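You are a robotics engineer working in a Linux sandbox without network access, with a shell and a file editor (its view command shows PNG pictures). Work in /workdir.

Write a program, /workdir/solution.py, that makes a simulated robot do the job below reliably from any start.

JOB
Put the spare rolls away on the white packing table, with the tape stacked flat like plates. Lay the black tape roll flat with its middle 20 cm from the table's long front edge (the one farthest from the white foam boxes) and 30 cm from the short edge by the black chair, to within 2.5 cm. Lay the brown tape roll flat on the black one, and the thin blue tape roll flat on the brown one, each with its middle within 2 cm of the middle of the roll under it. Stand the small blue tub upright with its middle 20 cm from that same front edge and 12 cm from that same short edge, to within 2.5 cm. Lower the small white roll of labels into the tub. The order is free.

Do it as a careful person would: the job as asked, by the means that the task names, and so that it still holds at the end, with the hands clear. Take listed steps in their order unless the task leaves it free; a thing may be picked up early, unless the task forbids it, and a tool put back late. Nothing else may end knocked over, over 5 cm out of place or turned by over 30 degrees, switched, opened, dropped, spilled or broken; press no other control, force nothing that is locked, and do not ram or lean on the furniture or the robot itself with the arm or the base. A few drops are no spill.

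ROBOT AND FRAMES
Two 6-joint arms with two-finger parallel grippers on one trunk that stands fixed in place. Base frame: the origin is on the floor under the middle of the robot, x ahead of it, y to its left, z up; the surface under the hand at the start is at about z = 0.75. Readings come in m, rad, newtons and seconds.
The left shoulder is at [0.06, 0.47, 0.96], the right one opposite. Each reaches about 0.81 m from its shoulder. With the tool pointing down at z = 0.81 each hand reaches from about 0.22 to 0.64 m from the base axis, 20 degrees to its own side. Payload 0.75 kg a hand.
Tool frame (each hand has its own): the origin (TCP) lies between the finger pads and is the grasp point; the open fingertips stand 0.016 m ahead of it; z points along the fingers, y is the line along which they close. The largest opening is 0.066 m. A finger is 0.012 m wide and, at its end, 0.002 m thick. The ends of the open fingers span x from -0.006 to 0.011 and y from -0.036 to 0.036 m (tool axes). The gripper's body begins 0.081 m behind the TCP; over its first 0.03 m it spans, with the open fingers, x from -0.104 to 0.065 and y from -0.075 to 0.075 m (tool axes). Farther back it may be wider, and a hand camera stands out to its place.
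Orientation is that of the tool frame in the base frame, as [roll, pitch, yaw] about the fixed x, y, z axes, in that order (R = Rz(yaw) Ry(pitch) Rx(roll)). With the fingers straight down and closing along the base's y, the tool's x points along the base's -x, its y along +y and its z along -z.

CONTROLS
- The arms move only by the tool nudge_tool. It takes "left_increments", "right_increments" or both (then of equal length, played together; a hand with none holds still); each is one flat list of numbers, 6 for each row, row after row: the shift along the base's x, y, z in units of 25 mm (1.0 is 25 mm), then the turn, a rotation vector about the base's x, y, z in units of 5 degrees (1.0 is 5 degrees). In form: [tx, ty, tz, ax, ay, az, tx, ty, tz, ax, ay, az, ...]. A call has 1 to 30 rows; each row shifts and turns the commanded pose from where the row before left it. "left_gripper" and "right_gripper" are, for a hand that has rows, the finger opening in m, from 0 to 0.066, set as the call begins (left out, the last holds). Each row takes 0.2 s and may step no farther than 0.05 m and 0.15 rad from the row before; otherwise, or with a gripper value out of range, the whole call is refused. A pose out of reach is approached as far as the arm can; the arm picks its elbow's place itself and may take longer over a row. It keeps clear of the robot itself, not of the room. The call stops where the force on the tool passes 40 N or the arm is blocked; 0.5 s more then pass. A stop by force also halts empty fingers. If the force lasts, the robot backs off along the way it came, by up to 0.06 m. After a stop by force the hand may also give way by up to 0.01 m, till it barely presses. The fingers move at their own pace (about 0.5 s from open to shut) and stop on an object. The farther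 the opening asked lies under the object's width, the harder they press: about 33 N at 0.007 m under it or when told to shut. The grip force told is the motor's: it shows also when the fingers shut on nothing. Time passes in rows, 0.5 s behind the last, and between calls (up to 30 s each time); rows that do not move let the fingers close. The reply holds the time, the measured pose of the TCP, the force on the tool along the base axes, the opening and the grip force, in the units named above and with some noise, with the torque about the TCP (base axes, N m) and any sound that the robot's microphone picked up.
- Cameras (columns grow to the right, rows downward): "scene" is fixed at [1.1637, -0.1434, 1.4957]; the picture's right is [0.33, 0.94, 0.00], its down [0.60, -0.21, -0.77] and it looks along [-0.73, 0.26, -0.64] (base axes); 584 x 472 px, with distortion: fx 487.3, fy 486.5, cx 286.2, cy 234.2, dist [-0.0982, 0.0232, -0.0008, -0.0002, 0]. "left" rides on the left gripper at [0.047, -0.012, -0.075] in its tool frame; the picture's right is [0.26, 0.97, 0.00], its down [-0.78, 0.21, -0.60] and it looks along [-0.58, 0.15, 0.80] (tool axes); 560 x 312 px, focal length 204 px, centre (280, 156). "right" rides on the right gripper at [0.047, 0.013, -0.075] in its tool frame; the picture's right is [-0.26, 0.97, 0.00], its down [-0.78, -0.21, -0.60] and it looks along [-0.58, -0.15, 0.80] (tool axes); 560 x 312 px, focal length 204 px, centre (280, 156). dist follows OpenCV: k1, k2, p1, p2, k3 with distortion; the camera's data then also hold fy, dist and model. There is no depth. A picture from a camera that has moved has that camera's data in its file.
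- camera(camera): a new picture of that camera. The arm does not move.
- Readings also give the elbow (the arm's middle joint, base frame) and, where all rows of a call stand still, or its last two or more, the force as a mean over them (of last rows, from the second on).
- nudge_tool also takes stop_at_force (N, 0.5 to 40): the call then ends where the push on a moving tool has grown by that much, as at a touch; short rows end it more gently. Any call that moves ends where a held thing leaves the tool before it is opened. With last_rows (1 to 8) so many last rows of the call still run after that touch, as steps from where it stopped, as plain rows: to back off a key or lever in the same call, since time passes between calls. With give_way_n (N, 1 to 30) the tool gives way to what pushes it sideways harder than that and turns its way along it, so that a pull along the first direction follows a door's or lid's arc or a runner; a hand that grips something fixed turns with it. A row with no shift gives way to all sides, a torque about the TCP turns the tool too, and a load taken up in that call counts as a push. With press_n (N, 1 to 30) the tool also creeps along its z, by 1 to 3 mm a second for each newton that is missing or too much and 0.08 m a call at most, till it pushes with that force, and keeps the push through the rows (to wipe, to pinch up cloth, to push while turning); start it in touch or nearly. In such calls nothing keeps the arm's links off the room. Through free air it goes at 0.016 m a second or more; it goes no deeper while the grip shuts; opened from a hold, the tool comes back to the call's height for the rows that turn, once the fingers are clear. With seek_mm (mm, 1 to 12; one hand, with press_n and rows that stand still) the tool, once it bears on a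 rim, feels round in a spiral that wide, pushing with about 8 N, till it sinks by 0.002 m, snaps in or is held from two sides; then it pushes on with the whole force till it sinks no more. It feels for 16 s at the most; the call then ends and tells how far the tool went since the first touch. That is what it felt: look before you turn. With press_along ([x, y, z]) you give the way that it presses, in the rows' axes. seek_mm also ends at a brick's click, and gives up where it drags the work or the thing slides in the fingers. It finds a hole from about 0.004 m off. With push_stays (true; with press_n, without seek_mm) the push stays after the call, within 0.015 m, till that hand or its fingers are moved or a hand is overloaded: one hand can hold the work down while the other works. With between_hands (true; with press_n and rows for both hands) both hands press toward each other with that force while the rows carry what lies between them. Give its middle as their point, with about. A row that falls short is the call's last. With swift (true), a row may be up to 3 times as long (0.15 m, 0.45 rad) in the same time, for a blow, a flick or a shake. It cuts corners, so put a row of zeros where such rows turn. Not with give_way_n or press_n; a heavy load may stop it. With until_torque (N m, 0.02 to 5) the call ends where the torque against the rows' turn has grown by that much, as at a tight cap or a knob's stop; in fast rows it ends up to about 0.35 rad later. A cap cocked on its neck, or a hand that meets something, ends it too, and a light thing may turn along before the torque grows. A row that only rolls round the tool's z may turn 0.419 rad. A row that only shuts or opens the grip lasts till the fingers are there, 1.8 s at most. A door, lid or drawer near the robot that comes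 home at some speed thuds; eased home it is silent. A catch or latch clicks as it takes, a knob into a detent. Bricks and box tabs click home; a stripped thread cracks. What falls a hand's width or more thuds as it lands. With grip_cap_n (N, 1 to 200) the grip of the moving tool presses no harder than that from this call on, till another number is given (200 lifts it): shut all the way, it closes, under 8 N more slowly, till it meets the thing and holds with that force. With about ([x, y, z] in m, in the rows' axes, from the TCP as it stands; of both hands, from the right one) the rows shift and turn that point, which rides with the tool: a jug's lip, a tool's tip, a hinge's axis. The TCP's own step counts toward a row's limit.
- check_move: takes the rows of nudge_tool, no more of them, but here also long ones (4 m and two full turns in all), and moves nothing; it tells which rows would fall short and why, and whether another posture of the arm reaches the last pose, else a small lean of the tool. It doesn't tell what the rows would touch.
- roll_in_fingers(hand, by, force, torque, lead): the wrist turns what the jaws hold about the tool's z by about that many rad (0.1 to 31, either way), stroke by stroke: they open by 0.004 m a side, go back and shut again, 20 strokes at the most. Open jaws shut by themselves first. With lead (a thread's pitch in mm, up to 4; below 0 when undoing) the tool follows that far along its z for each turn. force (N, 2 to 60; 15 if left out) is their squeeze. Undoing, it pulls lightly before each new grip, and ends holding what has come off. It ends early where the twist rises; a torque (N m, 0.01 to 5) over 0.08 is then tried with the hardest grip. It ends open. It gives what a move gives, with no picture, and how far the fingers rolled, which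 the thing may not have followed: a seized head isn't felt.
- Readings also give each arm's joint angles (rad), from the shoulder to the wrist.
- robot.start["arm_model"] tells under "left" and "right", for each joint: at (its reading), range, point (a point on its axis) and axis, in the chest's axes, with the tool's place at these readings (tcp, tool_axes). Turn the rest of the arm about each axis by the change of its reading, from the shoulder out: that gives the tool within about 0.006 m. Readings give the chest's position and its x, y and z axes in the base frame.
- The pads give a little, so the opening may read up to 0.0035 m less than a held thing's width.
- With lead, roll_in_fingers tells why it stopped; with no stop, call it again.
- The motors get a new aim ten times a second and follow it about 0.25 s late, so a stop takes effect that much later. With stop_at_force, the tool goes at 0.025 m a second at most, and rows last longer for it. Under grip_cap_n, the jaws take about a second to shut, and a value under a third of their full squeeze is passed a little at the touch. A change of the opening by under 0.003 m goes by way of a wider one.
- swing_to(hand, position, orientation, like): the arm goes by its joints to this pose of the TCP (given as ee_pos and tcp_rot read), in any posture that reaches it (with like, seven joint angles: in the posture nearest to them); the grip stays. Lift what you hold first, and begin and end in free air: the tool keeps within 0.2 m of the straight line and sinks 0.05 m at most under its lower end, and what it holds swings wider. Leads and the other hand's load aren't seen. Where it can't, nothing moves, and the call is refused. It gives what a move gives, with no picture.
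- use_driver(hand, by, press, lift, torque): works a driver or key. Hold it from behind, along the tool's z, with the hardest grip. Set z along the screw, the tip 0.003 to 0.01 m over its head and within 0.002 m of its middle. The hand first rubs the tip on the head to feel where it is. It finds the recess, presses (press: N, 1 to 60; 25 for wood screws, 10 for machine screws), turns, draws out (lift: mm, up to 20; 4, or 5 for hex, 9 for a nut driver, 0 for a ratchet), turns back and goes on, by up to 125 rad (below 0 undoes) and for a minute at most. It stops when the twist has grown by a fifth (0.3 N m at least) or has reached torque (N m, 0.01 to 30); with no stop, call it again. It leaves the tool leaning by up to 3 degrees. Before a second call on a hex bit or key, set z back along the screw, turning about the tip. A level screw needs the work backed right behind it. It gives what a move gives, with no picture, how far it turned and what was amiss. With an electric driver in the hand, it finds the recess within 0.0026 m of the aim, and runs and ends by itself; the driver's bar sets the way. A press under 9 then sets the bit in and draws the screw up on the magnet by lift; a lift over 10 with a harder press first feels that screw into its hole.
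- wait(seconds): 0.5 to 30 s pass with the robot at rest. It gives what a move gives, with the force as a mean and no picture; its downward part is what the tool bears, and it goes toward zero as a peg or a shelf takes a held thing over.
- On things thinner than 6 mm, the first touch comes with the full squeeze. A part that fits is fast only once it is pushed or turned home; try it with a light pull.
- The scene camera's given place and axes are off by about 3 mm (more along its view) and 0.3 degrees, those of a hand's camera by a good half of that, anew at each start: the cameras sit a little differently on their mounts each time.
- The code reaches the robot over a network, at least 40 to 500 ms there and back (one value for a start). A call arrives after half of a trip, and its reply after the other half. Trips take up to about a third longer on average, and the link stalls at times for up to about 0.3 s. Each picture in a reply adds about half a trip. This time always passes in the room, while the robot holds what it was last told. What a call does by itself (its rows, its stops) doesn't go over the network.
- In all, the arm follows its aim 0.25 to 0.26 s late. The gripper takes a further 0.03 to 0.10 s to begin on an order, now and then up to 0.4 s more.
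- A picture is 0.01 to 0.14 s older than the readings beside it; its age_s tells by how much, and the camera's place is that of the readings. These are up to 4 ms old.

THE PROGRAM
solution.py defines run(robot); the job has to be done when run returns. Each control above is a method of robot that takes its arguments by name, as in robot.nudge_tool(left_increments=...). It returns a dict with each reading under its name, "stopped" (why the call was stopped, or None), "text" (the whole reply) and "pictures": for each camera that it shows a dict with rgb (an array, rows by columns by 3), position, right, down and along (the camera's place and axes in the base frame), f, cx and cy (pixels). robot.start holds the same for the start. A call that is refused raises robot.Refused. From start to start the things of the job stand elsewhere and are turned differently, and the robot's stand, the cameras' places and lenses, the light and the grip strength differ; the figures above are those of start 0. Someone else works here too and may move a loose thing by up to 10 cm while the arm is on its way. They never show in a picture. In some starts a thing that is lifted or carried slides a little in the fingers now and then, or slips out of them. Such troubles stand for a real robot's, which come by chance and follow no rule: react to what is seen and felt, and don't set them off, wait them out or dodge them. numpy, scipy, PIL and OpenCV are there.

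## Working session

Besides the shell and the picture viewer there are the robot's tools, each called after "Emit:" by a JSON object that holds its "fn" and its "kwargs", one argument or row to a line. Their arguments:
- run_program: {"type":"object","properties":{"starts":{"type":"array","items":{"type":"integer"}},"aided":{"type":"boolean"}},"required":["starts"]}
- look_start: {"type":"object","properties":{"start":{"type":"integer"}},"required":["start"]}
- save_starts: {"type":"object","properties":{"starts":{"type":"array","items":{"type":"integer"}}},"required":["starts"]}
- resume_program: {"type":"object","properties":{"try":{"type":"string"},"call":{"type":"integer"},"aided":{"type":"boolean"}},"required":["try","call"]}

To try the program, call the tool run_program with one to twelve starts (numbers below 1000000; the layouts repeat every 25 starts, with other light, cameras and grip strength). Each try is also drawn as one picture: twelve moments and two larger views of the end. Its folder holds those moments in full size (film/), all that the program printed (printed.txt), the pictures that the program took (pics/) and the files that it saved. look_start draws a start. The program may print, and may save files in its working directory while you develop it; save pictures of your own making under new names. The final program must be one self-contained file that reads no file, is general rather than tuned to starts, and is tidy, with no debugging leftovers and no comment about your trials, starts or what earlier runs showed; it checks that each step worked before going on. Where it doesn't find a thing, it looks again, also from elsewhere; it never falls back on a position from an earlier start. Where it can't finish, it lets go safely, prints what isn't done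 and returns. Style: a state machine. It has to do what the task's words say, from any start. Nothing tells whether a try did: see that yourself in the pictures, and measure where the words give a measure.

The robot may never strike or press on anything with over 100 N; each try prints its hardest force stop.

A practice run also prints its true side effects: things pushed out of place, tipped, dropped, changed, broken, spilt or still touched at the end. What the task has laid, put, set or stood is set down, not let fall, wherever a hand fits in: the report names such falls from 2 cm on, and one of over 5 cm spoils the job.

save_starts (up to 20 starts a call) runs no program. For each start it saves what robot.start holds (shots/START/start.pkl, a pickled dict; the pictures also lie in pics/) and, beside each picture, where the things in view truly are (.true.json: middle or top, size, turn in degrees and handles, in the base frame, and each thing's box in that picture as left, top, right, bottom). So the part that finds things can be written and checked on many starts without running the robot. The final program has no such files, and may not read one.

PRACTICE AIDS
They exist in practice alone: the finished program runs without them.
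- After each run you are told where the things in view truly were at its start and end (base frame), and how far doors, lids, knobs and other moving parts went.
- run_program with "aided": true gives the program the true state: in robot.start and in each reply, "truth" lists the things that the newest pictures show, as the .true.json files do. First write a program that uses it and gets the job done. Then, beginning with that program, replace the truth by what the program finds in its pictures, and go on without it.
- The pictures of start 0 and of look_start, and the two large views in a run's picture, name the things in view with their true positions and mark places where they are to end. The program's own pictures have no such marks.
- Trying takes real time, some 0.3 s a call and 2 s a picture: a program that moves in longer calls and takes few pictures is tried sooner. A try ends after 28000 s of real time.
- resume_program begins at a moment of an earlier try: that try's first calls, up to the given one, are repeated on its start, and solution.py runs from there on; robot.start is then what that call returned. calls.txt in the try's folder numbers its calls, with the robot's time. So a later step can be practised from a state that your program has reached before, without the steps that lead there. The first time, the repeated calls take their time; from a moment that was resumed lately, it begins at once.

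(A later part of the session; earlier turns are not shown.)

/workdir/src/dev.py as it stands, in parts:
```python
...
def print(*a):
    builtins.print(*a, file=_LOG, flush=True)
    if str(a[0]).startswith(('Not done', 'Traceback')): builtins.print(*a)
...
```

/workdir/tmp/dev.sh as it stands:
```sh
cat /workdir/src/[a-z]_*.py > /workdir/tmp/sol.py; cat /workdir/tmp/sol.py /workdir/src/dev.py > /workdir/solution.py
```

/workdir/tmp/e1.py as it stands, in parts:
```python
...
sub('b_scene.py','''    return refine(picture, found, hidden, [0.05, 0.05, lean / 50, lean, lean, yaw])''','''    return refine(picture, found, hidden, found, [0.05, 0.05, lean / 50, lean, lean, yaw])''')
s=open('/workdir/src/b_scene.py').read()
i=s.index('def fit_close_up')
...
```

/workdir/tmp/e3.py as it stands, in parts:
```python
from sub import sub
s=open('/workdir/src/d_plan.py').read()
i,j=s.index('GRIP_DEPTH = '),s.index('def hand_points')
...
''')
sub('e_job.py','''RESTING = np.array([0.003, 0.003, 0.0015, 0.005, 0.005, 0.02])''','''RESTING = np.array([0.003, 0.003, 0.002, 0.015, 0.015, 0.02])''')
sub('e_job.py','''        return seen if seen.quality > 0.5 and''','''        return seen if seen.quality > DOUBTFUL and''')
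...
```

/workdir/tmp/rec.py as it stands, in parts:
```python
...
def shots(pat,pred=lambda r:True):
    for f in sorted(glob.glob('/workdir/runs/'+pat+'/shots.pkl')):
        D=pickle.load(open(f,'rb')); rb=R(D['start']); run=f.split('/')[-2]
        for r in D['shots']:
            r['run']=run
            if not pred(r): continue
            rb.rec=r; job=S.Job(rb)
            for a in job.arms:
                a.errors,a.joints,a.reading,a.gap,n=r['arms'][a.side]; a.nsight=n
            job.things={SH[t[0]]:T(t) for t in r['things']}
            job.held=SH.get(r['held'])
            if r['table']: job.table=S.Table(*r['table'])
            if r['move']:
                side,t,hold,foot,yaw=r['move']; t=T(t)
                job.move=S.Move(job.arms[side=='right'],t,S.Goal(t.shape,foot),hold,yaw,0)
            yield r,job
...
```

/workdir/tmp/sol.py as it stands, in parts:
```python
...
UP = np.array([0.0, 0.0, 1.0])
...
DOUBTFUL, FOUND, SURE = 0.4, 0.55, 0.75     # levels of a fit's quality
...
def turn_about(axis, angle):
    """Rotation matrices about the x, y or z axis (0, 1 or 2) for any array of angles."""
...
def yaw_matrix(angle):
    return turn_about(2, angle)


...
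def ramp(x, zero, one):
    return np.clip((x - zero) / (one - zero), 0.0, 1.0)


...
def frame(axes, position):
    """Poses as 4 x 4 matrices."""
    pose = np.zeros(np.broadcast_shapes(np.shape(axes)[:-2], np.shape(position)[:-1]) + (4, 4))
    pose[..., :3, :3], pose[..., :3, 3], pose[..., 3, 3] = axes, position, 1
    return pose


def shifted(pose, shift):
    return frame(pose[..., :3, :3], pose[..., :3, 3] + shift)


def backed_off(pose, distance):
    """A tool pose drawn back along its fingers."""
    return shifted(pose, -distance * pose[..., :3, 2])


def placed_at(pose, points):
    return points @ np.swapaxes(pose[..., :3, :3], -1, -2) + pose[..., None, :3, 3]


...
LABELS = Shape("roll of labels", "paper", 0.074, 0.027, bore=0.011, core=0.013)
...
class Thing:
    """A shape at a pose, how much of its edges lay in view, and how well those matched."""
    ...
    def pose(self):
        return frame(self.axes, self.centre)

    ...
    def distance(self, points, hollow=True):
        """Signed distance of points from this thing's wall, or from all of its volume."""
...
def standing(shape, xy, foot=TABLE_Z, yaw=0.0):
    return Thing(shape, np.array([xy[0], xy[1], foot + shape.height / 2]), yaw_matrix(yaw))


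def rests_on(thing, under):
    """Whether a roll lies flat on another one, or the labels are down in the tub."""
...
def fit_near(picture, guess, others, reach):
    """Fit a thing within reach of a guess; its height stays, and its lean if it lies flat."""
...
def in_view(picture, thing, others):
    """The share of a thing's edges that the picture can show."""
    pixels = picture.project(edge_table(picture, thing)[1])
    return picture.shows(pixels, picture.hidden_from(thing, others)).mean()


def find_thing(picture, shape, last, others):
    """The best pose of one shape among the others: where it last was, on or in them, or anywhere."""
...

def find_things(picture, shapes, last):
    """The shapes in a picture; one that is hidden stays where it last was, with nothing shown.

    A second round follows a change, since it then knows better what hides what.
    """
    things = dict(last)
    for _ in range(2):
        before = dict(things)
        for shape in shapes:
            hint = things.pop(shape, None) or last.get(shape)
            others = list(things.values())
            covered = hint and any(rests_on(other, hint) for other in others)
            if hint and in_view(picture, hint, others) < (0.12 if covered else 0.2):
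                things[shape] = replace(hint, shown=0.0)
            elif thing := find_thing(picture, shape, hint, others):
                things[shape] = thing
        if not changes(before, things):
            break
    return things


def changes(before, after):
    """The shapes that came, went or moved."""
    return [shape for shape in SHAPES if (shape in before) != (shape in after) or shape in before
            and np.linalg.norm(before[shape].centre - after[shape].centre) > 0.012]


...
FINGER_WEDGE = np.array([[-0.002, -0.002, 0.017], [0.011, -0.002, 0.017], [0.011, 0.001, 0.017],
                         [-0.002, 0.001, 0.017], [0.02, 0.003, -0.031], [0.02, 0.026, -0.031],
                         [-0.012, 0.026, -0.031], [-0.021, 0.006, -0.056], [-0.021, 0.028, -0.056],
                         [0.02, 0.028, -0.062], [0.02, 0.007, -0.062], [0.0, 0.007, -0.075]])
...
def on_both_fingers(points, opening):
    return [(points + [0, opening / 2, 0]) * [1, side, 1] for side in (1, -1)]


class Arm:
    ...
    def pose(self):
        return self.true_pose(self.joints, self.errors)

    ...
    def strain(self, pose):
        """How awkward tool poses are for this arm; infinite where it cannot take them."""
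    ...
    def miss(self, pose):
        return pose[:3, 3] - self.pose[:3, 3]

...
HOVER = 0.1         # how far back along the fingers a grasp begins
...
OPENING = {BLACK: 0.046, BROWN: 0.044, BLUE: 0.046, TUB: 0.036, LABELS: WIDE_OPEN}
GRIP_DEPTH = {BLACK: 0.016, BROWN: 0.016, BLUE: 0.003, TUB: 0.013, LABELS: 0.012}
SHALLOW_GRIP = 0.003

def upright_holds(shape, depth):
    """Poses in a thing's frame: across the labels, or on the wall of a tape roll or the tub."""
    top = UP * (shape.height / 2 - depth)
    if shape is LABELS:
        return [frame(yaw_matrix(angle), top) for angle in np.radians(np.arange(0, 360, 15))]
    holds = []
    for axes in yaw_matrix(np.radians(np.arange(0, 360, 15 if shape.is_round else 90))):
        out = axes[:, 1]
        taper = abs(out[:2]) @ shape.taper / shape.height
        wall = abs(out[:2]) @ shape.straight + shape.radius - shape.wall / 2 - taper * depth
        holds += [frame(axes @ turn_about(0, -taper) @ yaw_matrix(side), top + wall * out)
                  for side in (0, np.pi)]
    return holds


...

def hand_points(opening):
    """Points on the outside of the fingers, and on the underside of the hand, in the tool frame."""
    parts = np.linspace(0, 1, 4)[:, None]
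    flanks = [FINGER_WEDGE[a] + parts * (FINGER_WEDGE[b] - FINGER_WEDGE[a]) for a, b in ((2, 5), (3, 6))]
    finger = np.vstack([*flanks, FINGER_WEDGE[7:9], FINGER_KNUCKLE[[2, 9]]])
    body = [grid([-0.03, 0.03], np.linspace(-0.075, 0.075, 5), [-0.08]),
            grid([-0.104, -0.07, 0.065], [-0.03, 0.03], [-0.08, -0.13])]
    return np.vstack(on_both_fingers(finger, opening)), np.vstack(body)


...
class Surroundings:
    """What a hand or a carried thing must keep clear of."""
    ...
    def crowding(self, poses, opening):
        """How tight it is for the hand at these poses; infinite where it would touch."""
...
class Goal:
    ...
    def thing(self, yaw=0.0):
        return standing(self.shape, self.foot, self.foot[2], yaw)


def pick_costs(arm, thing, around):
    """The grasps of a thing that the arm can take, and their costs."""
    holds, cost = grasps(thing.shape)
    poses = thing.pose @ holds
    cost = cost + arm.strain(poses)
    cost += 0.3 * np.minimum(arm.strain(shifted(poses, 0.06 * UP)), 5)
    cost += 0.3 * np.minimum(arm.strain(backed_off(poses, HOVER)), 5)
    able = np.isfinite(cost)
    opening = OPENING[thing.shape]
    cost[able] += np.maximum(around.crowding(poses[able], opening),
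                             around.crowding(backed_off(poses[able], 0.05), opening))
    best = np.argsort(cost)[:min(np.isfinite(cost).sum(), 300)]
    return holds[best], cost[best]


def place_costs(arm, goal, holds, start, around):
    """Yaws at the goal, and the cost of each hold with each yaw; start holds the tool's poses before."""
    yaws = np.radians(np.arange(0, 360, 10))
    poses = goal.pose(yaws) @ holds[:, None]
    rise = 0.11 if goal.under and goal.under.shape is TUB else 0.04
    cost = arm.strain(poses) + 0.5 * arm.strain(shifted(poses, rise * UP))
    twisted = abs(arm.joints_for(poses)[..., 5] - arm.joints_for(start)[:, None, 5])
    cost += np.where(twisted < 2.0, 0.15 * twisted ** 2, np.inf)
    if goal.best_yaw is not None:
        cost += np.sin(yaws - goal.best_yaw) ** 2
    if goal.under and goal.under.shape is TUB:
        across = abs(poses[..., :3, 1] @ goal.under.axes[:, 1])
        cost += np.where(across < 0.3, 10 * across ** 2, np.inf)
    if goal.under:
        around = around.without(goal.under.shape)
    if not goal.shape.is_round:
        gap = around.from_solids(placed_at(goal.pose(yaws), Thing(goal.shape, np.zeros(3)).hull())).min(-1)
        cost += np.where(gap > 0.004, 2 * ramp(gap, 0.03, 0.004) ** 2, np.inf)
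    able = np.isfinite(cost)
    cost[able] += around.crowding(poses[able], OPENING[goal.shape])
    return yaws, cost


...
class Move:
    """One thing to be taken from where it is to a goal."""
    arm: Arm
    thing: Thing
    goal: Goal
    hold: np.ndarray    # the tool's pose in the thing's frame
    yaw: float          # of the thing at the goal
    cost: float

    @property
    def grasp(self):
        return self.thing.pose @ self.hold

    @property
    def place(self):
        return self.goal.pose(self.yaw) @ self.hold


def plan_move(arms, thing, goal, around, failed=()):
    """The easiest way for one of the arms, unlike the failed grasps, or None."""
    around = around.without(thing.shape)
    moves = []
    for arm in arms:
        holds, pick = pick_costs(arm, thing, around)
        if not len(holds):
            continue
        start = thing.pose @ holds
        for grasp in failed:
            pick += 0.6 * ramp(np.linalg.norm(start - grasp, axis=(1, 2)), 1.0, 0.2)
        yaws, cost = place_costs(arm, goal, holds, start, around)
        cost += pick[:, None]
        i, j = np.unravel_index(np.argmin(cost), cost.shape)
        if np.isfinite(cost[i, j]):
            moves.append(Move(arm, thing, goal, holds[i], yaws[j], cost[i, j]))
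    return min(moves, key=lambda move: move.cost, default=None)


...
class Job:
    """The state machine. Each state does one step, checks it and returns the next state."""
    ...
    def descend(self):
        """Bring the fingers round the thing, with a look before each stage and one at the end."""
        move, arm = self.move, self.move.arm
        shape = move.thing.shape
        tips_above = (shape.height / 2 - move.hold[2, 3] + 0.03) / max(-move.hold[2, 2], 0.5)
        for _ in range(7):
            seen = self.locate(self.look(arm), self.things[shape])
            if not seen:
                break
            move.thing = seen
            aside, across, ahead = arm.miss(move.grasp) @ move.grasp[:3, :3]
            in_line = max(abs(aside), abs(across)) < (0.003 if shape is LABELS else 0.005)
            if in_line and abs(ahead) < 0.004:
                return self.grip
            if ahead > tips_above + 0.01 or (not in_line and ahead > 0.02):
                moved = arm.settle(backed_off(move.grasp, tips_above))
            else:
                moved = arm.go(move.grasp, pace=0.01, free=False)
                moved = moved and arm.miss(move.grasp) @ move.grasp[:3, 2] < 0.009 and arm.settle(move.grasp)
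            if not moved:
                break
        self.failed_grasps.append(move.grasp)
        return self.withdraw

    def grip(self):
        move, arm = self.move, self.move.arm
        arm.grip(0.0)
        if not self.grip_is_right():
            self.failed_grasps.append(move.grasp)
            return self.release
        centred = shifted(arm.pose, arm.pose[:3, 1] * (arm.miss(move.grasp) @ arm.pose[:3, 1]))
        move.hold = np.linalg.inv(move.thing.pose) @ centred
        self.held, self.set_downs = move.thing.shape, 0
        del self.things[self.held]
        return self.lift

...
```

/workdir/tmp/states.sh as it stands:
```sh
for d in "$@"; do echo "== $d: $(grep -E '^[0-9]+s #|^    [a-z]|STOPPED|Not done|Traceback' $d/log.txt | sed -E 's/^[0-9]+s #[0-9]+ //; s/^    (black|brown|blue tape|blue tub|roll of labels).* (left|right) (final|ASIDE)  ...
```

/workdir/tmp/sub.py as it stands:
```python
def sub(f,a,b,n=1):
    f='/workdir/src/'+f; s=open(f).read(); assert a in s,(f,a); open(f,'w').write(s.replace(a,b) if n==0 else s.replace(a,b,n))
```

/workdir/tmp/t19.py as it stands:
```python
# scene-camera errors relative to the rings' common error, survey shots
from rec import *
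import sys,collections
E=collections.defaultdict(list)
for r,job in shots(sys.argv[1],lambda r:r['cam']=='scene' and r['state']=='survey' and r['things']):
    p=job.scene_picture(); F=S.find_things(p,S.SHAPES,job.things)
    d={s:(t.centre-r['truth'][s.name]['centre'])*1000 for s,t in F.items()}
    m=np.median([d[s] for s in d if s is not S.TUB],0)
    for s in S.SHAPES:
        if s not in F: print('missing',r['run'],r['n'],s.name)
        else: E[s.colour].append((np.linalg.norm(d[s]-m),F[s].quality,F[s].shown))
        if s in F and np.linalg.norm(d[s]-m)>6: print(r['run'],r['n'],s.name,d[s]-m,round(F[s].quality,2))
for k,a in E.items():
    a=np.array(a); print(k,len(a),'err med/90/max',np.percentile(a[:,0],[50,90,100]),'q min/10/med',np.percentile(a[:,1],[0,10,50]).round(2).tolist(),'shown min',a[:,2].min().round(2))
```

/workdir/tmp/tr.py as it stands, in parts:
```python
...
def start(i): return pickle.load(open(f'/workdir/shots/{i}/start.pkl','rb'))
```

View /workdir/tmp/m.png

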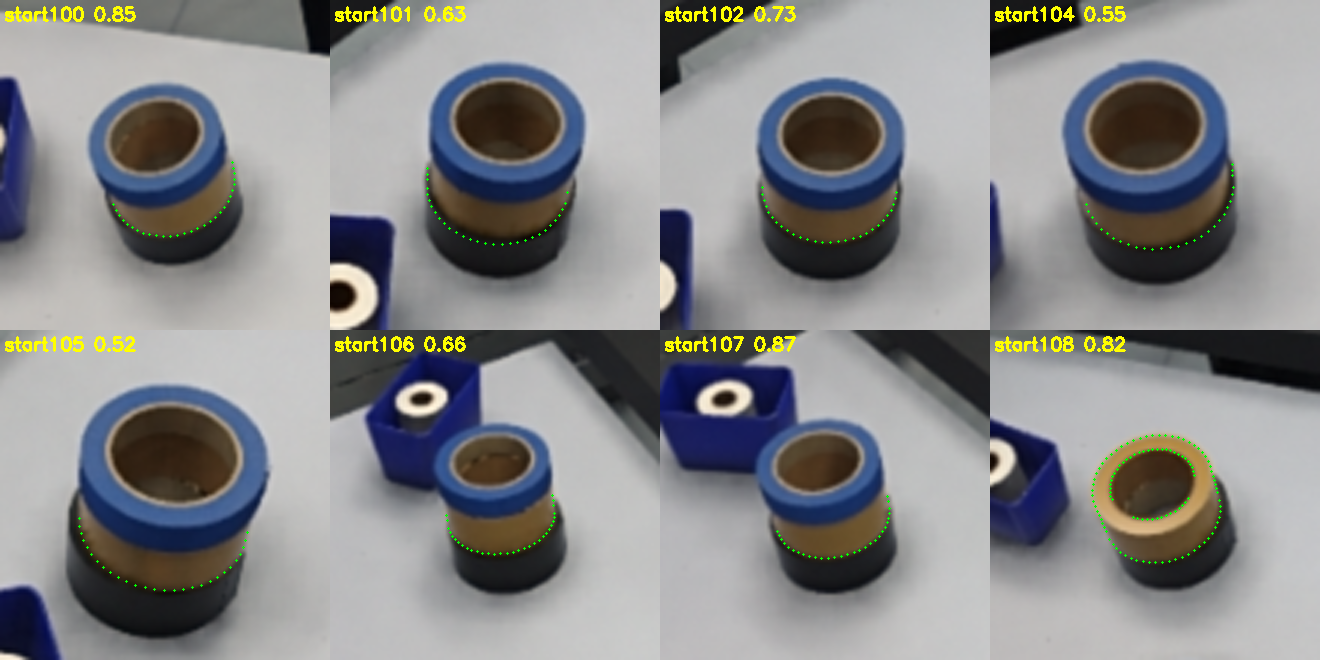

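```bash
cd /workdir/tmp && cat a.txt b.txt | grep -B1 Not | grep MOVED; cat > e4.py <<'E'
from sub import sub
s=open('/workdir/src/d_plan.py').read()
i,j=s.index('def upright_holds'),s.index('def hand_points')
s=s[:i]+'''def upright_holds(shape, depth, lean):
    """Poses in a thing's frame: across the labels, or on the wall of a tape roll or the tub."""
    top = UP * (shape.height / 2 - depth)
    if shape is LABELS:
        return frame(yaw_matrix(np.radians(np.arange(0, 360, 15))), top)
    holds = []
    for axes in yaw_matrix(np.radians(np.arange(0, 360, 15 if shape.is_round else 90))):
        out = axes[:, 1]
        taper = abs(out[:2]) @ shape.taper / shape.height
        wall = abs(out[:2]) @ shape.straight + shape.radius - shape.wall / 2 - taper * depth
        holds += [frame(axes @ turn_about(0, -taper - lean) @ yaw_matrix(side), top + wall * out)
                  for side in (0, np.pi)]
    return np.array(holds)


@cache
def grasps(shape):
    """Tool poses in a thing's frame before and after the fingers shut, and what each grasp costs.

    For a far thing the fingers may lean off its wall; shutting them then tips it up into line.
    """
    tilts = frame(turn_about(1, np.pi + np.radians(np.arange(-50, 51, 10))), np.zeros(3))
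    corners = FINGER_WEDGE[:7]
    finger = np.vstack([corners + part * (corner - corners) for corner in corners for part in (0.25, 0.5)])
    fingers = np.vstack(on_both_fingers(finger, OPENING[shape]))
    found = []
    for depth in sorted({GRIP_DEPTH[shape], SHALLOW_GRIP}):
        for lean in np.radians([0] if shape is LABELS else [0, 15, 30]):
            before, after = ((upright_holds(shape, depth, angle)[:, None] @ tilts).reshape(-1, 4, 4)
                             for angle in (lean, 0.0))
            room = Thing(shape, np.zeros(3)).distance(placed_at(before, fingers)).min(-1)
            cost = 40 * (GRIP_DEPTH[shape] - depth) + 3 * lean + 2 * (lean > 0)
            cost += 3 * ramp(room, 0.008, 0.0) ** 2 * (shape is not LABELS)
            found.append((before[room > 0], after[room > 0], cost[room > 0]))
    return [np.concatenate(column) for column in zip(*found)]


'''+s[j:]
i,j=s.index('def pick_costs'),s.index('def place_costs')
s=s[:i]+'''def pick_costs(arm, thing, around):
    """The best grasps of a thing that the arm can take, as grasps gives them."""
    entries, holds, cost = grasps(thing.shape)
    poses = thing.pose @ entries
    cost = cost + arm.strain(poses)
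    cost += 0.3 * np.minimum(arm.strain(shifted(poses, 0.06 * UP)), 5)
    cost += 0.3 * np.minimum(arm.strain(backed_off(poses, HOVER)), 5)
    able = np.isfinite(cost)
    cost[able] += np.max([around.crowding(backed_off(poses[able], back), OPENING[thing.shape])
                          for back in (0.0, 0.05)], 0)
    best = np.argsort(cost)[:min(np.isfinite(cost).sum(), 300)]
    return entries[best], holds[best], cost[best]


'''+s[j:]
open('/workdir/src/d_plan.py','w').write(s)
sub('d_plan.py','''    hold: np.ndarray    # the tool's pose in the thing's frame
''','''    entry: np.ndarray   # the tool's pose in the thing's frame before the fingers shut
    hold: np.ndarray    # and after
''')
sub('d_plan.py','''        return self.thing.pose @ self.hold
''','''        return self.thing.pose @ self.entry
''')
sub('d_plan.py','''        holds, pick = pick_costs''','''        entries, holds, pick = pick_costs''')
sub('d_plan.py','''        start = thing.pose @ holds''','''        start = thing.pose @ entries''')
sub('d_plan.py','''Move(arm, thing, goal, holds[i],''','''Move(arm, thing, goal, entries[i], holds[i],''')
sub('e_job.py','''(shape.height / 2 - move.hold[2, 3] + 0.03) / max(-move.hold[2, 2], 0.5)''','''(shape.height / 2 - move.entry[2, 3] + 0.03) / -move.entry[2, 2]''')
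sub('e_job.py','''        centred = shifted(arm.pose, arm.pose[:3, 1] * (arm.miss(move.grasp) @ arm.pose[:3, 1]))
        move.hold = np.linalg.inv(move.thing.pose) @ centred
''','''        centred = shifted(arm.pose, arm.pose[:3, 1] * (arm.miss(move.grasp) @ arm.pose[:3, 1]))
        move.hold = move.hold @ np.linalg.inv(move.grasp) @ centred
''')
s=open('/workdir/src/b_scene.py').read()
i,j=s.index('def find_things'),s.index('def changes')
s=s[:i]+'''def find_things(picture, shapes, last):
    """The shapes in a picture; one that is hidden stays where it last was, with nothing shown.

    The upper ones come first: what still bears one of them cannot have gone far.
    A second round follows a change, since it then knows better what hides what.
    """
    things = dict(last)
    for _ in range(2):
        before = dict(things)
        for shape in sorted(shapes, key=lambda shape: -before[shape].foot if shape in before else 0):
            hint = things.pop(shape, None) or last.get(shape)
            others = list(things.values())
            if hint and any(other.shown and rests_on(other, hint) for other in others):
                fit = fit_near(picture, hint, others, 0.01)
                things[shape] = fit if fit.quality > SURE else hint
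            elif hint and in_view(picture, hint, others) < 0.2:
                things[shape] = replace(hint, shown=0.0)
            elif thing := find_thing(picture, shape, hint, others):
                things[shape] = thing
        if not changes(before, things):
            break
    return things


'''+s[j:]
open('/workdir/src/b_scene.py','w').write(s)
E
python e4.py && sh build.sh && sed -i 's/S.Goal(t.shape,foot),hold,yaw,0)/S.Goal(t.shape,foot),hold,hold,yaw,0)/' rec.py && cat > t22.py <<'E'
from vt import *
import sol as S
class R:
    def __init__(s,i): s.start=start(i)
job=S.Job(R(0)); ar=S.Surroundings([],np.ones((1,1)))
for sh,yaw in ((S.BLUE,0),(S.TUB,np.pi/2),(S.BLACK,0),(S.LABELS,0)):
  for y in (0,.1,.2,.3):
    o=[]
    for x in np.arange(.6,.8,.01):
        t=S.standing(sh,(x,y),yaw=yaw); e,h,c=S.pick_costs(job.arms[0],t,ar)
        o.append('  -  ' if not len(c) else f"{c[0]:4.1f}{'L' if abs(e[0]-h[0]).max()>.01 else ' '}")
    print(sh.colour[:4],y,''.join(o))
print('        ',''.join(f'{x:4.2f} ' for x in np.arange(.6,.8,.01)))
E
python t22.py
```

```text
17 MOVED navy [0.73, -0.08] 0.7
23 MOVED blue [0.73, 0.13] 0.8
0 MOVED blue [0.68, 0.01] 1.1
blue 0  2.6  4.9  5.4   -    -    -    -    -    -    -    -    -    -    -    -    -    -    -    -    -    -  
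blue 0.1  0.5  0.5  0.7  0.8  1.1  1.8  2.0  2.5  3.5  5.4   -    -    -    -    -    -    -    -    -    -    -  
blue 0.2  0.1  0.2  0.2  0.2  0.3  0.5  0.5  0.6  0.8  1.0  1.6  2.1  2.4  3.4  5.6   -    -    -    -    -    -  
blue 0.3  0.0  0.0  0.0  0.1  0.1  0.2  0.2  0.2  0.3  0.5  0.5  0.7  0.9  1.3  1.9  2.2  3.3  5.3   -    -    -  
navy 0  1.3  1.6  1.9  2.1  2.5  4.2  5.3L 5.8L 7.7L  -    -    -    -    -    -    -    -    -    -    -    -  
navy 0.1  0.3  0.5  0.5  0.6  0.7  1.0  1.1  1.2  1.5  1.9  2.3  2.5  3.0  7.1L 7.7L  -    -    -    -    -    -  
navy 0.2  0.1  0.1  0.2  0.2  0.2  0.3  0.5  0.5  0.6  0.8  1.0  1.4  1.5  1.7  2.1  3.1  3.3  4.9  8.8L  -    -  
navy 0.3  0.0  0.0  0.0  0.1  0.2  0.2  0.2  0.2  0.4  0.5  0.5  0.6  0.8  1.2  1.5  1.6  1.9  3.3  5.3  5.4  8.8L
blac 0  2.7  3.4  4.6  5.1  6.9L 7.7L 9.5L  -    -    -    -    -    -    -    -    -    -    -    -    -    -  
blac 0.1  0.8  0.9  1.1  1.3  1.6  1.9  2.1  2.5  3.3  4.5  5.4  7.5L 9.1L11.1L  -    -    -    -    -    -    -  
blac 0.2  0.1  0.2  0.4  0.5  0.6  0.8  0.9  1.0  1.2  1.5  2.0  2.2  2.7  3.4  4.7  5.4  7.2L 9.2L  -    -    -  
blac 0.3  0.0  0.0  0.1  0.1  0.1  0.2  0.4  0.5  0.6  0.8  0.9  1.2  1.4  1.8  2.0  2.3  3.1  4.4  5.3  7.4L 9.3L
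pape 0  1.9  2.4  3.3  4.5   -    -    -    -    -    -    -    -    -    -    -    -    -    -    -    -    -  
pape 0.1  0.4  0.6  0.8  1.0  1.1  1.3  1.5  1.7  2.4  2.9  4.5   -    -    -    -    -    -    -    -    -    -  
pape 0.2  0.2  0.2  0.2  0.4  0.4  0.4  0.5  0.7  0.9  1.1  1.3  1.4  1.8  2.4  4.0  4.8   -    -    -    -    -  
pape 0.3  0.0  0.0  0.1  0.2  0.2  0.2  0.3  0.4  0.4  0.4  0.6  0.8  1.1  1.2  1.4  1.6  2.4  2.9  4.6   -    -  
         0.60 0.61 0.62 0.63 0.64 0.65 0.66 0.67 0.68 0.69 0.70 0.71 0.72 0.73 0.74 0.75 0.76 0.77 0.78 0.79 0.80 
```

```bash
cd /workdir/tmp && python - <<'E'
from sub import sub
sub('d_plan.py','[0, 15, 30]','[0, 15, 30, 45]')
E
sh dev.sh && python t22.py | grep -e navy -e 0.60 && time python t19.py '008*'
```

```text
navy 0  1.3  1.6  1.9  2.1  2.5  4.2  5.3L 5.8L 7.7L  -    -    -    -    -    -    -    -    -    -    -    -  
navy 0.1  0.3  0.5  0.5  0.6  0.7  1.0  1.1  1.2  1.5  1.9  2.3  2.5  3.0  7.1L 7.7L12.2L  -    -    -    -    -  
navy 0.2  0.1  0.1  0.2  0.2  0.2  0.3  0.5  0.5  0.6  0.8  1.0  1.4  1.5  1.7  2.1  3.1  3.3  4.9  8.8L  -    -  
navy 0.3  0.0  0.0  0.0  0.1  0.2  0.2  0.2  0.2  0.4  0.5  0.5  0.6  0.8  1.2  1.5  1.6  1.9  3.3  5.3  5.4  8.8L
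         0.60 0.61 0.62 0.63 0.64 0.65 0.66 0.67 0.68 0.69 0.70 0.71 0.72 0.73 0.74 0.75 0.76 0.77 0.78 0.79 0.80 
black 52 err med/90/max [0.4 0.7 1.4] q min/10/med [0.81, 0.84, 0.89] shown min 0.21
brown 52 err med/90/max [0.5 1.  1.4] q min/10/med [0.75, 0.77, 0.83] shown min 0.21
blue 52 err med/90/max [1.1 1.5 2.5] q min/10/med [0.82, 0.9, 0.92] shown min 0.7
navy 52 err med/90/max [2.4 3.5 5.4] q min/10/med [0.73, 0.8, 0.9] shown min 0.7
paper 52 err med/90/max [0.9 1.5 1.7] q min/10/med [0.81, 0.85, 0.96] shown min 0.91
real	0m13.057s
user	0m12.880s
sys	0m0.187s
```

Emit:
{"fn": "run_program", "kwargs": {
  "starts": [108,110,111,112,113,114,115,116],
  "aided": true
}}

```text
start 108: the program ran to its end; ended at 257 s after 163 calls; force stops 0; side effects: none; picture: runs/009_start108/film.png
truly, at the start (base frame, m): duct tape middle [0.249, 0.19, 0.774], turned -179.0 degrees; front packing table strip top [0.315, 0.347, 0.75], turned -90.0 degrees; packing tape roll middle [0.246, -0.105, 0.774], turned -155.0 degrees; masking tape middle [0.573, 0.116, 0.762], turned -76.0 degrees; blue tub middle [0.623, -0.065, 0.794], turned -90.0 degrees; label roll middle [0.241, 0.08, 0.787], turned -2.0 degrees; blue tray top [0.623, -0.065, 0.754], turned -90.0 degrees
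truly, at the end (base frame, m): duct tape middle [0.388, 0.04, 0.774], turned -171.0 degrees; front packing table strip top [0.315, 0.347, 0.75], turned -90.0 degrees; packing tape roll middle [0.39, 0.037, 0.822], turned -138.0 degrees; masking tape middle [0.391, 0.036, 0.858], turned -76.0 degrees; blue tub middle [0.39, -0.139, 0.794], turned -30.0 degrees; label roll middle [0.392, -0.137, 0.791], turned 39.0 degrees; blue tray top [0.39, -0.139, 0.754], turned -30.0 degrees; kitchen scale tare button middle [0.155, -1.014, 0.839], slid to -0.0 (shut 0.0, open 0.002); marker pen middle [0.287, 0.5, 0.759], turned -90.0 degrees; crossed-out label middle [-0.009, -1.02, 0.821], turned -90.0 degrees; shipping label middle [-0.063, -1.02, 0.821], turned -90.0 degrees; label backing sheet middle [-0.09, -1.02, 0.82], turned -90.0 degrees; shipping label middle [-0.117, -1.02, 0.821], turned -90.0 degrees; left grey cupboard door middle [0.073, -0.927, 0.65], turned to 0.0 degrees (shut 0.0, open 108.0)
truly, parts that move: left grey cupboard door turns from 0 (shut) to 108 (open) degrees: 0 at the start, 0 to 0 on the way, 0 at the end; kitchen scale tare button slides from 0 (shut) to 2 (open) mm: -0 at the start, -0 to -0 on the way, -0 at the end

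start 110: the program ran to its end; ended at 261 s after 163 calls; force stops 0; side effects: none; picture: runs/009_start110/film.png
truly, at the start (base frame, m): duct tape middle [0.269, 0.224, 0.774], turned 66.0 degrees; front packing table strip top [0.315, 0.397, 0.75], turned -90.0 degrees; packing tape roll middle [0.283, -0.075, 0.774], turned -104.0 degrees; masking tape middle [0.587, 0.175, 0.762], turned 92.0 degrees; blue tub middle [0.536, -0.084, 0.794], turned -90.0 degrees; label roll middle [0.25, 0.088, 0.787], turned -90.0 degrees
truly, at the end (base frame, m): duct tape middle [0.382, 0.087, 0.774], turned 74.0 degrees; front packing table strip top [0.315, 0.397, 0.75], turned -90.0 degrees; packing tape roll middle [0.384, 0.086, 0.822], turned -94.0 degrees; masking tape middle [0.385, 0.083, 0.858], turned 84.0 degrees; blue tub middle [0.38, -0.086, 0.794], turned -48.0 degrees; label roll middle [0.38, -0.084, 0.791], turned -80.0 degrees; blue tray top [0.38, -0.086, 0.754], turned -48.0 degrees; kitchen scale tare button middle [0.155, -0.964, 0.839], slid to -0.0 (shut 0.0, open 0.002); crossed-out label middle [-0.009, -0.97, 0.821], turned -90.0 degrees; marker pen middle [0.3, 0.538, 0.759], turned -90.0 degrees; shipping label middle [-0.063, -0.97, 0.821], turned -90.0 degrees; label backing sheet middle [-0.09, -0.97, 0.82], turned -90.0 degrees; shipping label middle [-0.117, -0.97, 0.821], turned -90.0 degrees; left grey cupboard door middle [0.073, -0.877, 0.65], turned to 0.0 degrees (shut 0.0, open 108.0); kitchen scale middle [0.21, -1.05, 0.829], turned 180.0 degrees; shipping label middle [-0.171, -0.97, 0.821], turned -90.0 degrees
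truly, parts that move: left grey cupboard door turns from 0 (shut) to 108 (open) degrees: 0 at the start, 0 to 0 on the way, 0 at the end; kitchen scale tare button slides from 0 (shut) to 2 (open) mm: -0 at the start, -0 to -0 on the way, -0 at the end

start 111: the program ran to its end; ended at 261 s after 166 calls; force stops 0; side effects: none; picture: runs/009_start111/film.png
truly, at the start (base frame, m): duct tape middle [0.253, 0.23, 0.774], turned 10.0 degrees; front packing table strip top [0.315, 0.397, 0.75], turned -90.0 degrees; packing tape roll middle [0.27, -0.065, 0.774], turned -90.0 degrees; masking tape middle [0.567, 0.176, 0.762], turned -110.0 degrees; blue tub middle [0.611, -0.096, 0.794], turned -90.0 degrees; label roll middle [0.271, 0.103, 0.787], turned 79.0 degrees; blue tray top [0.611, -0.096, 0.754], turned -90.0 degrees
truly, at the end (base frame, m): duct tape middle [0.394, 0.096, 0.774], turned 15.0 degrees; front packing table strip top [0.315, 0.397, 0.75], turned -90.0 degrees; packing tape roll middle [0.396, 0.093, 0.822], turned -71.0 degrees; masking tape middle [0.399, 0.093, 0.858], turned -138.0 degrees; blue tub middle [0.388, -0.095, 0.794], turned -40.0 degrees; label roll middle [0.387, -0.091, 0.791], turned 35.0 degrees; kitchen scale tare button middle [0.155, -0.964, 0.839], slid to -0.0 (shut 0.0, open 0.002); crossed-out label middle [-0.009, -0.97, 0.821], turned -90.0 degrees; marker pen middle [0.3, 0.535, 0.759], turned -90.0 degrees; shipping label middle [-0.063, -0.97, 0.821], turned -90.0 degrees; label backing sheet middle [-0.09, -0.97, 0.82], turned -90.0 degrees; shipping label middle [-0.117, -0.97, 0.821], turned -90.0 degrees; left grey cupboard door middle [0.073, -0.877, 0.65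], turned to 0.0 degrees (shut 0.0, open 108.0); kitchen scale middle [0.21, -1.05, 0.829], turned 180.0 degrees; shipping label middle [-0.171, -0.97, 0.821], turned -90.0 degrees
truly, parts that move: left grey cupboard door turns from 0 (shut) to 108 (open) degrees: 0 at the start, 0 to 0 on the way, 0 at the end; kitchen scale tare button slides from 0 (shut) to 2 (open) mm: -0 at the start, -0 to -0 on the way, -0 at the end

start 112: the program ran to its end; ended at 257 s after 177 calls; force stops 0; side effects: none; picture: runs/009_start112/film.png
truly, at the start (base frame, m): duct tape middle [0.318, 0.274, 0.774], turned -92.0 degrees; front packing table strip top [0.315, 0.447, 0.75], turned -90.0 degrees; packing tape roll middle [0.301, 0.0, 0.774], turned -90.0 degrees; masking tape middle [0.615, 0.235, 0.762], turned 122.0 degrees; blue tub middle [0.571, 0.073, 0.794], turned -90.0 degrees; label roll middle [0.264, 0.151, 0.787], turned 175.0 degrees; blue tray top [0.571, 0.073, 0.754], turned -90.0 degrees; marker pen middle [0.331, 0.6, 0.759], turned -90.0 degrees
truly, at the end (base frame, m): duct tape middle [0.387, 0.137, 0.774], turned -117.0 degrees; front packing table strip top [0.315, 0.447, 0.75], turned -90.0 degrees; packing tape roll middle [0.388, 0.136, 0.822], turned -81.0 degrees; masking tape middle [0.388, 0.134, 0.858], turned 90.0 degrees; blue tub middle [0.39, -0.044, 0.794], turned -140.0 degrees; label roll middle [0.392, -0.046, 0.791], turned 122.0 degrees; kitchen scale tare button middle [0.155, -0.914, 0.839], slid to -0.0 (shut 0.0, open 0.002); crossed-out label middle [-0.009, -0.92, 0.821], turned -90.0 degrees; shipping label middle [-0.063, -0.92, 0.821], turned -90.0 degrees; label backing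 sheet middle [-0.09, -0.92, 0.82], turned -90.0 degrees; marker pen middle [0.331, 0.6, 0.759], turned -90.0 degrees; shipping label middle [-0.117, -0.92, 0.821], turned -90.0 degrees; kitchen scale middle [0.21, -1.0, 0.829], turned 180.0 degrees; left grey cupboard door middle [0.073, -0.827, 0.65], turned to 0.0 degrees (shut 0.0, open 108.0); shipping label middle [-0.171, -0.92, 0.821], turned -90.0 degrees
truly, parts that move: left grey cupboard door turns from 0 (shut) to 108 (open) degrees: 0 at the start, 0 to 0 on the way, 0 at the end; kitchen scale tare button slides from 0 (shut) to 2 (open) mm: -0 at the start, -0 to -0 on the way, -0 at the end

start 113: the program ran to its end; ended at 227 s after 149 calls; force stops 0; side effects: none; picture: runs/009_start113/film.png
truly, at the start (base frame, m): duct tape middle [0.269, 0.309, 0.774], turned -174.0 degrees; front packing table strip top [0.315, 0.447, 0.75], turned -90.0 degrees; packing tape roll middle [0.251, -0.02, 0.774], turned 160.0 degrees; masking tape middle [0.522, 0.229, 0.762], turned 15.0 degrees; blue tub middle [0.55, 0.059, 0.794], turned -90.0 degrees; label roll middle [0.265, 0.132, 0.787], turned -140.0 degrees
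truly, at the end (base frame, m): duct tape middle [0.386, 0.144, 0.774], turned 170.0 degrees; front packing table strip top [0.315, 0.447, 0.75], turned -90.0 degrees; packing tape roll middle [0.388, 0.142, 0.822], turned 174.0 degrees; masking tape middle [0.391, 0.142, 0.858], turned 5.0 degrees; blue tub middle [0.391, -0.04, 0.794], turned -140.0 degrees; label roll middle [0.391, -0.044, 0.791], turned 170.0 degrees; kitchen scale tare button middle [0.155, -0.914, 0.839], slid to -0.0 (shut 0.0, open 0.002); crossed-out label middle [-0.009, -0.92, 0.821], turned -90.0 degrees; shipping label middle [-0.063, -0.92, 0.821], turned -90.0 degrees; marker pen middle [0.311, 0.6, 0.759], turned -90.0 degrees; label backing sheet middle [-0.09, -0.92, 0.82], turned -90.0 degrees; shipping label middle [-0.117, -0.92, 0.821], turned -90.0 degrees; kitchen scale middle [0.21, -1.0, 0.829], turned 180.0 degrees; left grey cupboard door middle [0.073, -0.827, 0.65], turned to 0.0 degrees (shut 0.0, open 108.0); shipping label middle [-0.171, -0.92, 0.821], turned -90.0 degrees
truly, parts that move: left grey cupboard door turns from 0 (shut) to 108 (open) degrees: 0 at the start, 0 to 0 on the way, 0 at the end; kitchen scale tare button slides from 0 (shut) to 2 (open) mm: -0 at the start, -0 to -0 on the way, -0 at the end

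start 114: the program ran to its end; ended at 218 s after 149 calls; force stops 0; side effects: none; picture: runs/009_start114/film.png
truly, at the start (base frame, m): duct tape middle [0.283, 0.24, 0.774], turned -3.0 degrees; front packing table strip top [0.315, 0.397, 0.75], turned -90.0 degrees; packing tape roll middle [0.32, -0.053, 0.774], turned -180.0 degrees; masking tape middle [0.555, 0.171, 0.762], turned -64.0 degrees; blue tub middle [0.573, -0.004, 0.794], turned -90.0 degrees; label roll middle [0.28, 0.1, 0.787], turned -90.0 degrees; blue tray top [0.573, -0.004, 0.754], turned -90.0 degrees
truly, at the end (base frame, m): duct tape middle [0.384, 0.091, 0.774], turned -3.0 degrees; front packing table strip top [0.315, 0.397, 0.75], turned -90.0 degrees; packing tape roll middle [0.384, 0.091, 0.822], turned 177.0 degrees; masking tape middle [0.386, 0.09, 0.858], turned -91.0 degrees; blue tub middle [0.385, -0.086, 0.794], turned -41.0 degrees; label roll middle [0.386, -0.083, 0.791], turned -70.0 degrees; kitchen scale tare button middle [0.155, -0.964, 0.839], slid to -0.0 (shut 0.0, open 0.002); crossed-out label middle [-0.009, -0.97, 0.821], turned -90.0 degrees; shipping label middle [-0.063, -0.97, 0.821], turned -90.0 degrees; marker pen middle [0.33, 0.55, 0.759], turned -90.0 degrees; label backing sheet middle [-0.09, -0.97, 0.82], turned -90.0 degrees; shipping label middle [-0.117, -0.97, 0.821], turned -90.0 degrees; left grey cupboard door middle [0.073, -0.877, 0.65], turned to 0.0 degrees (shut 0.0, open 108.0); kitchen scale middle [0.21, -1.05, 0.829], turned 180.0 degrees
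truly, parts that move: left grey cupboard door turns from 0 (shut) to 108 (open) degrees: 0 at the start, 0 to 0 on the way, 0 at the end; kitchen scale tare button slides from 0 (shut) to 2 (open) mm: -0 at the start, -0 to -0 on the way, -0 at the end

start 115: the program ran to its end; ended at 307 s after 164 calls; force stops 0; side effects: none; picture: runs/009_start115/film.png
truly, at the start (base frame, m): duct tape middle [0.309, 0.232, 0.774], turned -178.0 degrees; front packing table strip top [0.315, 0.347, 0.75], turned -90.0 degrees; packing tape roll middle [0.269, -0.104, 0.774], turned 76.0 degrees; masking tape middle [0.539, 0.144, 0.762], turned 141.0 degrees; blue tub middle [0.525, -0.18, 0.794], turned -90.0 degrees; label roll middle [0.279, 0.079, 0.787], turned 101.0 degrees
truly, at the end (base frame, m): duct tape middle [0.398, 0.042, 0.774], turned 163.0 degrees; front packing table strip top [0.315, 0.347, 0.75], turned -90.0 degrees; packing tape roll middle [0.402, 0.038, 0.822], turned 50.0 degrees; masking tape middle [0.405, 0.038, 0.858], turned 107.0 degrees; blue tub middle [0.397, -0.136, 0.794], turned -51.0 degrees; label roll middle [0.397, -0.131, 0.791], turned 90.0 degrees; kitchen scale tare button middle [0.155, -1.014, 0.839], slid to -0.0 (shut 0.0, open 0.002); crossed-out label middle [-0.009, -1.02, 0.821], turned -90.0 degrees; shipping label middle [-0.063, -1.02, 0.821], turned -90.0 degrees; marker pen middle [0.332, 0.5, 0.759], turned -90.0 degrees; label backing sheet middle [-0.09, -1.02, 0.82], turned -90.0 degrees; shipping label middle [-0.117, -1.02, 0.821], turned -90.0 degrees; left grey cupboard door middle [0.073, -0.927, 0.65], turned to 0.0 degrees (shut 0.0, open 108.0)
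truly, parts that move: left grey cupboard door turns from 0 (shut) to 108 (open) degrees: 0 at the start, 0 to 0 on the way, 0 at the end; kitchen scale tare button slides from 0 (shut) to 2 (open) mm: -0 at the start, -0 to -0 on the way, -0 at the end

start 116: the program ran to its end; ended at 205 s after 143 calls; force stops 0; side effects: none; picture: runs/009_start116/film.png
truly, at the start (base frame, m): duct tape middle [0.315, 0.119, 0.774], turned -178.0 degrees; front packing table strip top [0.315, 0.297, 0.75], turned -90.0 degrees; packing tape roll middle [0.276, -0.167, 0.774], turned 37.0 degrees; masking tape middle [0.54, 0.075, 0.762], turned 42.0 degrees; blue tub middle [0.641, -0.187, 0.794], turned -90.0 degrees; label roll middle [0.265, -0.013, 0.787], turned 167.0 degrees; marker pen middle [0.33, 0.45, 0.759], turned -90.0 degrees
truly, at the end (base frame, m): duct tape middle [0.393, -0.01, 0.774], turned -169.0 degrees; front packing table strip top [0.315, 0.297, 0.75], turned -90.0 degrees; packing tape roll middle [0.393, -0.007, 0.822], turned 40.0 degrees; masking tape middle [0.398, -0.007, 0.858], turned 23.0 degrees; blue tub middle [0.388, -0.184, 0.794], turned -43.0 degrees; label roll middle [0.388, -0.182, 0.791], turned 168.0 degrees; kitchen scale tare button middle [0.155, -1.064, 0.839], slid to -0.0 (shut 0.0, open 0.002); marker pen middle [0.33, 0.45, 0.759], turned -90.0 degrees; crossed-out label middle [-0.009, -1.07, 0.821], turned -90.0 degrees; shipping label middle [-0.063, -1.07, 0.821], turned -90.0 degrees
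truly, parts that move: kitchen scale tare button slides from 0 (shut) to 2 (open) mm: -0 at the start, -0 to -0 on the way, -0 at the end
```

```bash
cd /workdir && sh tmp/states.sh runs/009_*; for r in runs/00[89]_*; do echo $r $(grep -m1 'black tape roll' $r/log.txt | sed 's/.*\] \[/[/') $(grep 'find#' $r/log.txt | tail -1 | grep -o 'black[^|]*' | head -1); done
```

```text
== runs/009_start108: [black left final 0.03 t0] OK [brown left final 0.27 t10] OK [blue tub right final 2.55 t30] OK [roll of labels right final 1.13 t10] OK [blue tape left final 0.32 t20] approach descend withdraw [blue tape left final 0.57 t20] OK finish 
== runs/009_start110: [black left final 0.05 t0] OK [brown left final 0.09 t10] OK [blue tub right final 0.22 t11] OK [roll of labels right final 1.18 t10] approach descend withdraw [roll of labels right final 1.43 t20] approach descend withdraw [roll of labels right final 1.77 t10] OK [blue tape left final 0.12 t10] OK finish 
== runs/009_start111: [black left final 0.05 t0] OK [brown left final 0.08 t10] OK [blue tub right final 1.05 t20] OK [roll of labels right final 0.73 t20] approach descend grip lift carry STOP#104(the held thing left ) lost withdraw [roll of labels right final 0.09 t0] OK [blue tape left final 0.09 t10] OK finish 
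== runs/009_start112: [black left final 0.05 t0] approach descend withdraw [black left final 0.02 t0] OK [brown left final 0.09 t0] OK [blue tub left final 0.63 t20] OK [roll of labels left final 1.01 t20] OK [blue tape left final 0.19 t10] approach descend grip lift lost withdraw [blue tape left final 0.19 t10] OK finish 
== runs/009_start113: [black left final 0.09 t10] OK [brown left final 0.00 t0] OK [blue tub left final 0.47 t20] OK [roll of labels left final 0.86 t20] OK [blue tape left final 0.01 t0] OK finish 
== runs/009_start114: [black left final 0.04 t0] OK [brown left final 0.16 t0] OK [blue tub right final 2.09 t40] OK [roll of labels right final 0.88 t20] OK [blue tape left final 0.08 t0] OK finish 
== runs/009_start115: [black left final 0.01 t0] OK [brown left final 0.16 t10] approach descend withdraw [brown right final 0.83 t10] OK [blue tub right final 0.17 t4] OK [roll of labels right final 0.58 t20] OK [blue tape left final 0.11 t0] OK finish 
== runs/009_start116: [black left final 0.06 t0] OK [brown right final 0.07 t0] OK [blue tub right final 0.88 t20] approach descend grip lift carry align lower STOP#82(the held thing left ) lost withdraw [roll of labels right final 0.08 t0] OK [blue tape left final 0.31 t20] OK finish 
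runs/008_start100 [444.1 -52.8 750. ] black q0.85 s0.21 l0 [ 5.9 4.5 -0. ] tl0
runs/008_start101 [383.9 34.1 750. ] black q0.87 s0.25 l0 [-1. -4. -0.] tl0
runs/008_start102 [395.2 -5.3 750. ] black q0.81 s0.23 l0 [ 6.9 2.6 -0. ] tl0
runs/008_start104 [383.6 40.7 750. ] black q0.88 s0.26 l0 [-2.3 1. -0. ] tl0
runs/008_start105 [394. -6.6 750. ] black q0.90 s0.27 l0 [6.7 4.4 0. ] tl0
runs/008_start106 [387.6 151.6 750. ] black q0.88 s0.28 l0 [ 0.6 8.4 -0. ] tl0
runs/008_start107 [385.5 -1.4 750. ] black q0.88 s0.24 l0 [-0.6 4.1 -0. ] tl0
runs/008_start108 [387.6 45.1 750. ] black q0.90 s0.24 l0 [ 1.3 3.4 -0. ] tl0
runs/009_start108 [387.7 45.1 750. ] black q0.92 s0.24 l0 [ 0.4 3.3 -0. ] tl0
runs/009_start110 [381.7 95.9 750. ] black q0.88 s0.25 l0 [-3.7 6.4 -0. ] tl0
runs/009_start111 [391.3 85.8 750. ] black q0.90 s0.23 l0 [ 4.2 -5. -0. ] tl0
runs/009_start112 [382.3 143.6 750. ] black q0.83 s0.23 l0 [-3.2 4.7 -0. ] tl0
runs/009_start113 [381.1 155.1 750. ] black q0.90 s0.29 l0 [-8.2 10.1 -0. ] tl0
runs/009_start114 [385.1 85.1 750. ] black q0.77 s0.24 l0 [-3. -5.5 -0. ] tl0
runs/009_start115 [391.8 51.6 750. ] black q0.88 s0.30 l0 [ 3.4 4.9 -0. ] tl0
runs/009_start116 [393.7 -5.1 750. ] black q0.89 s0.26 l0 [ 5. 4.4 -0. ] tl0
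```

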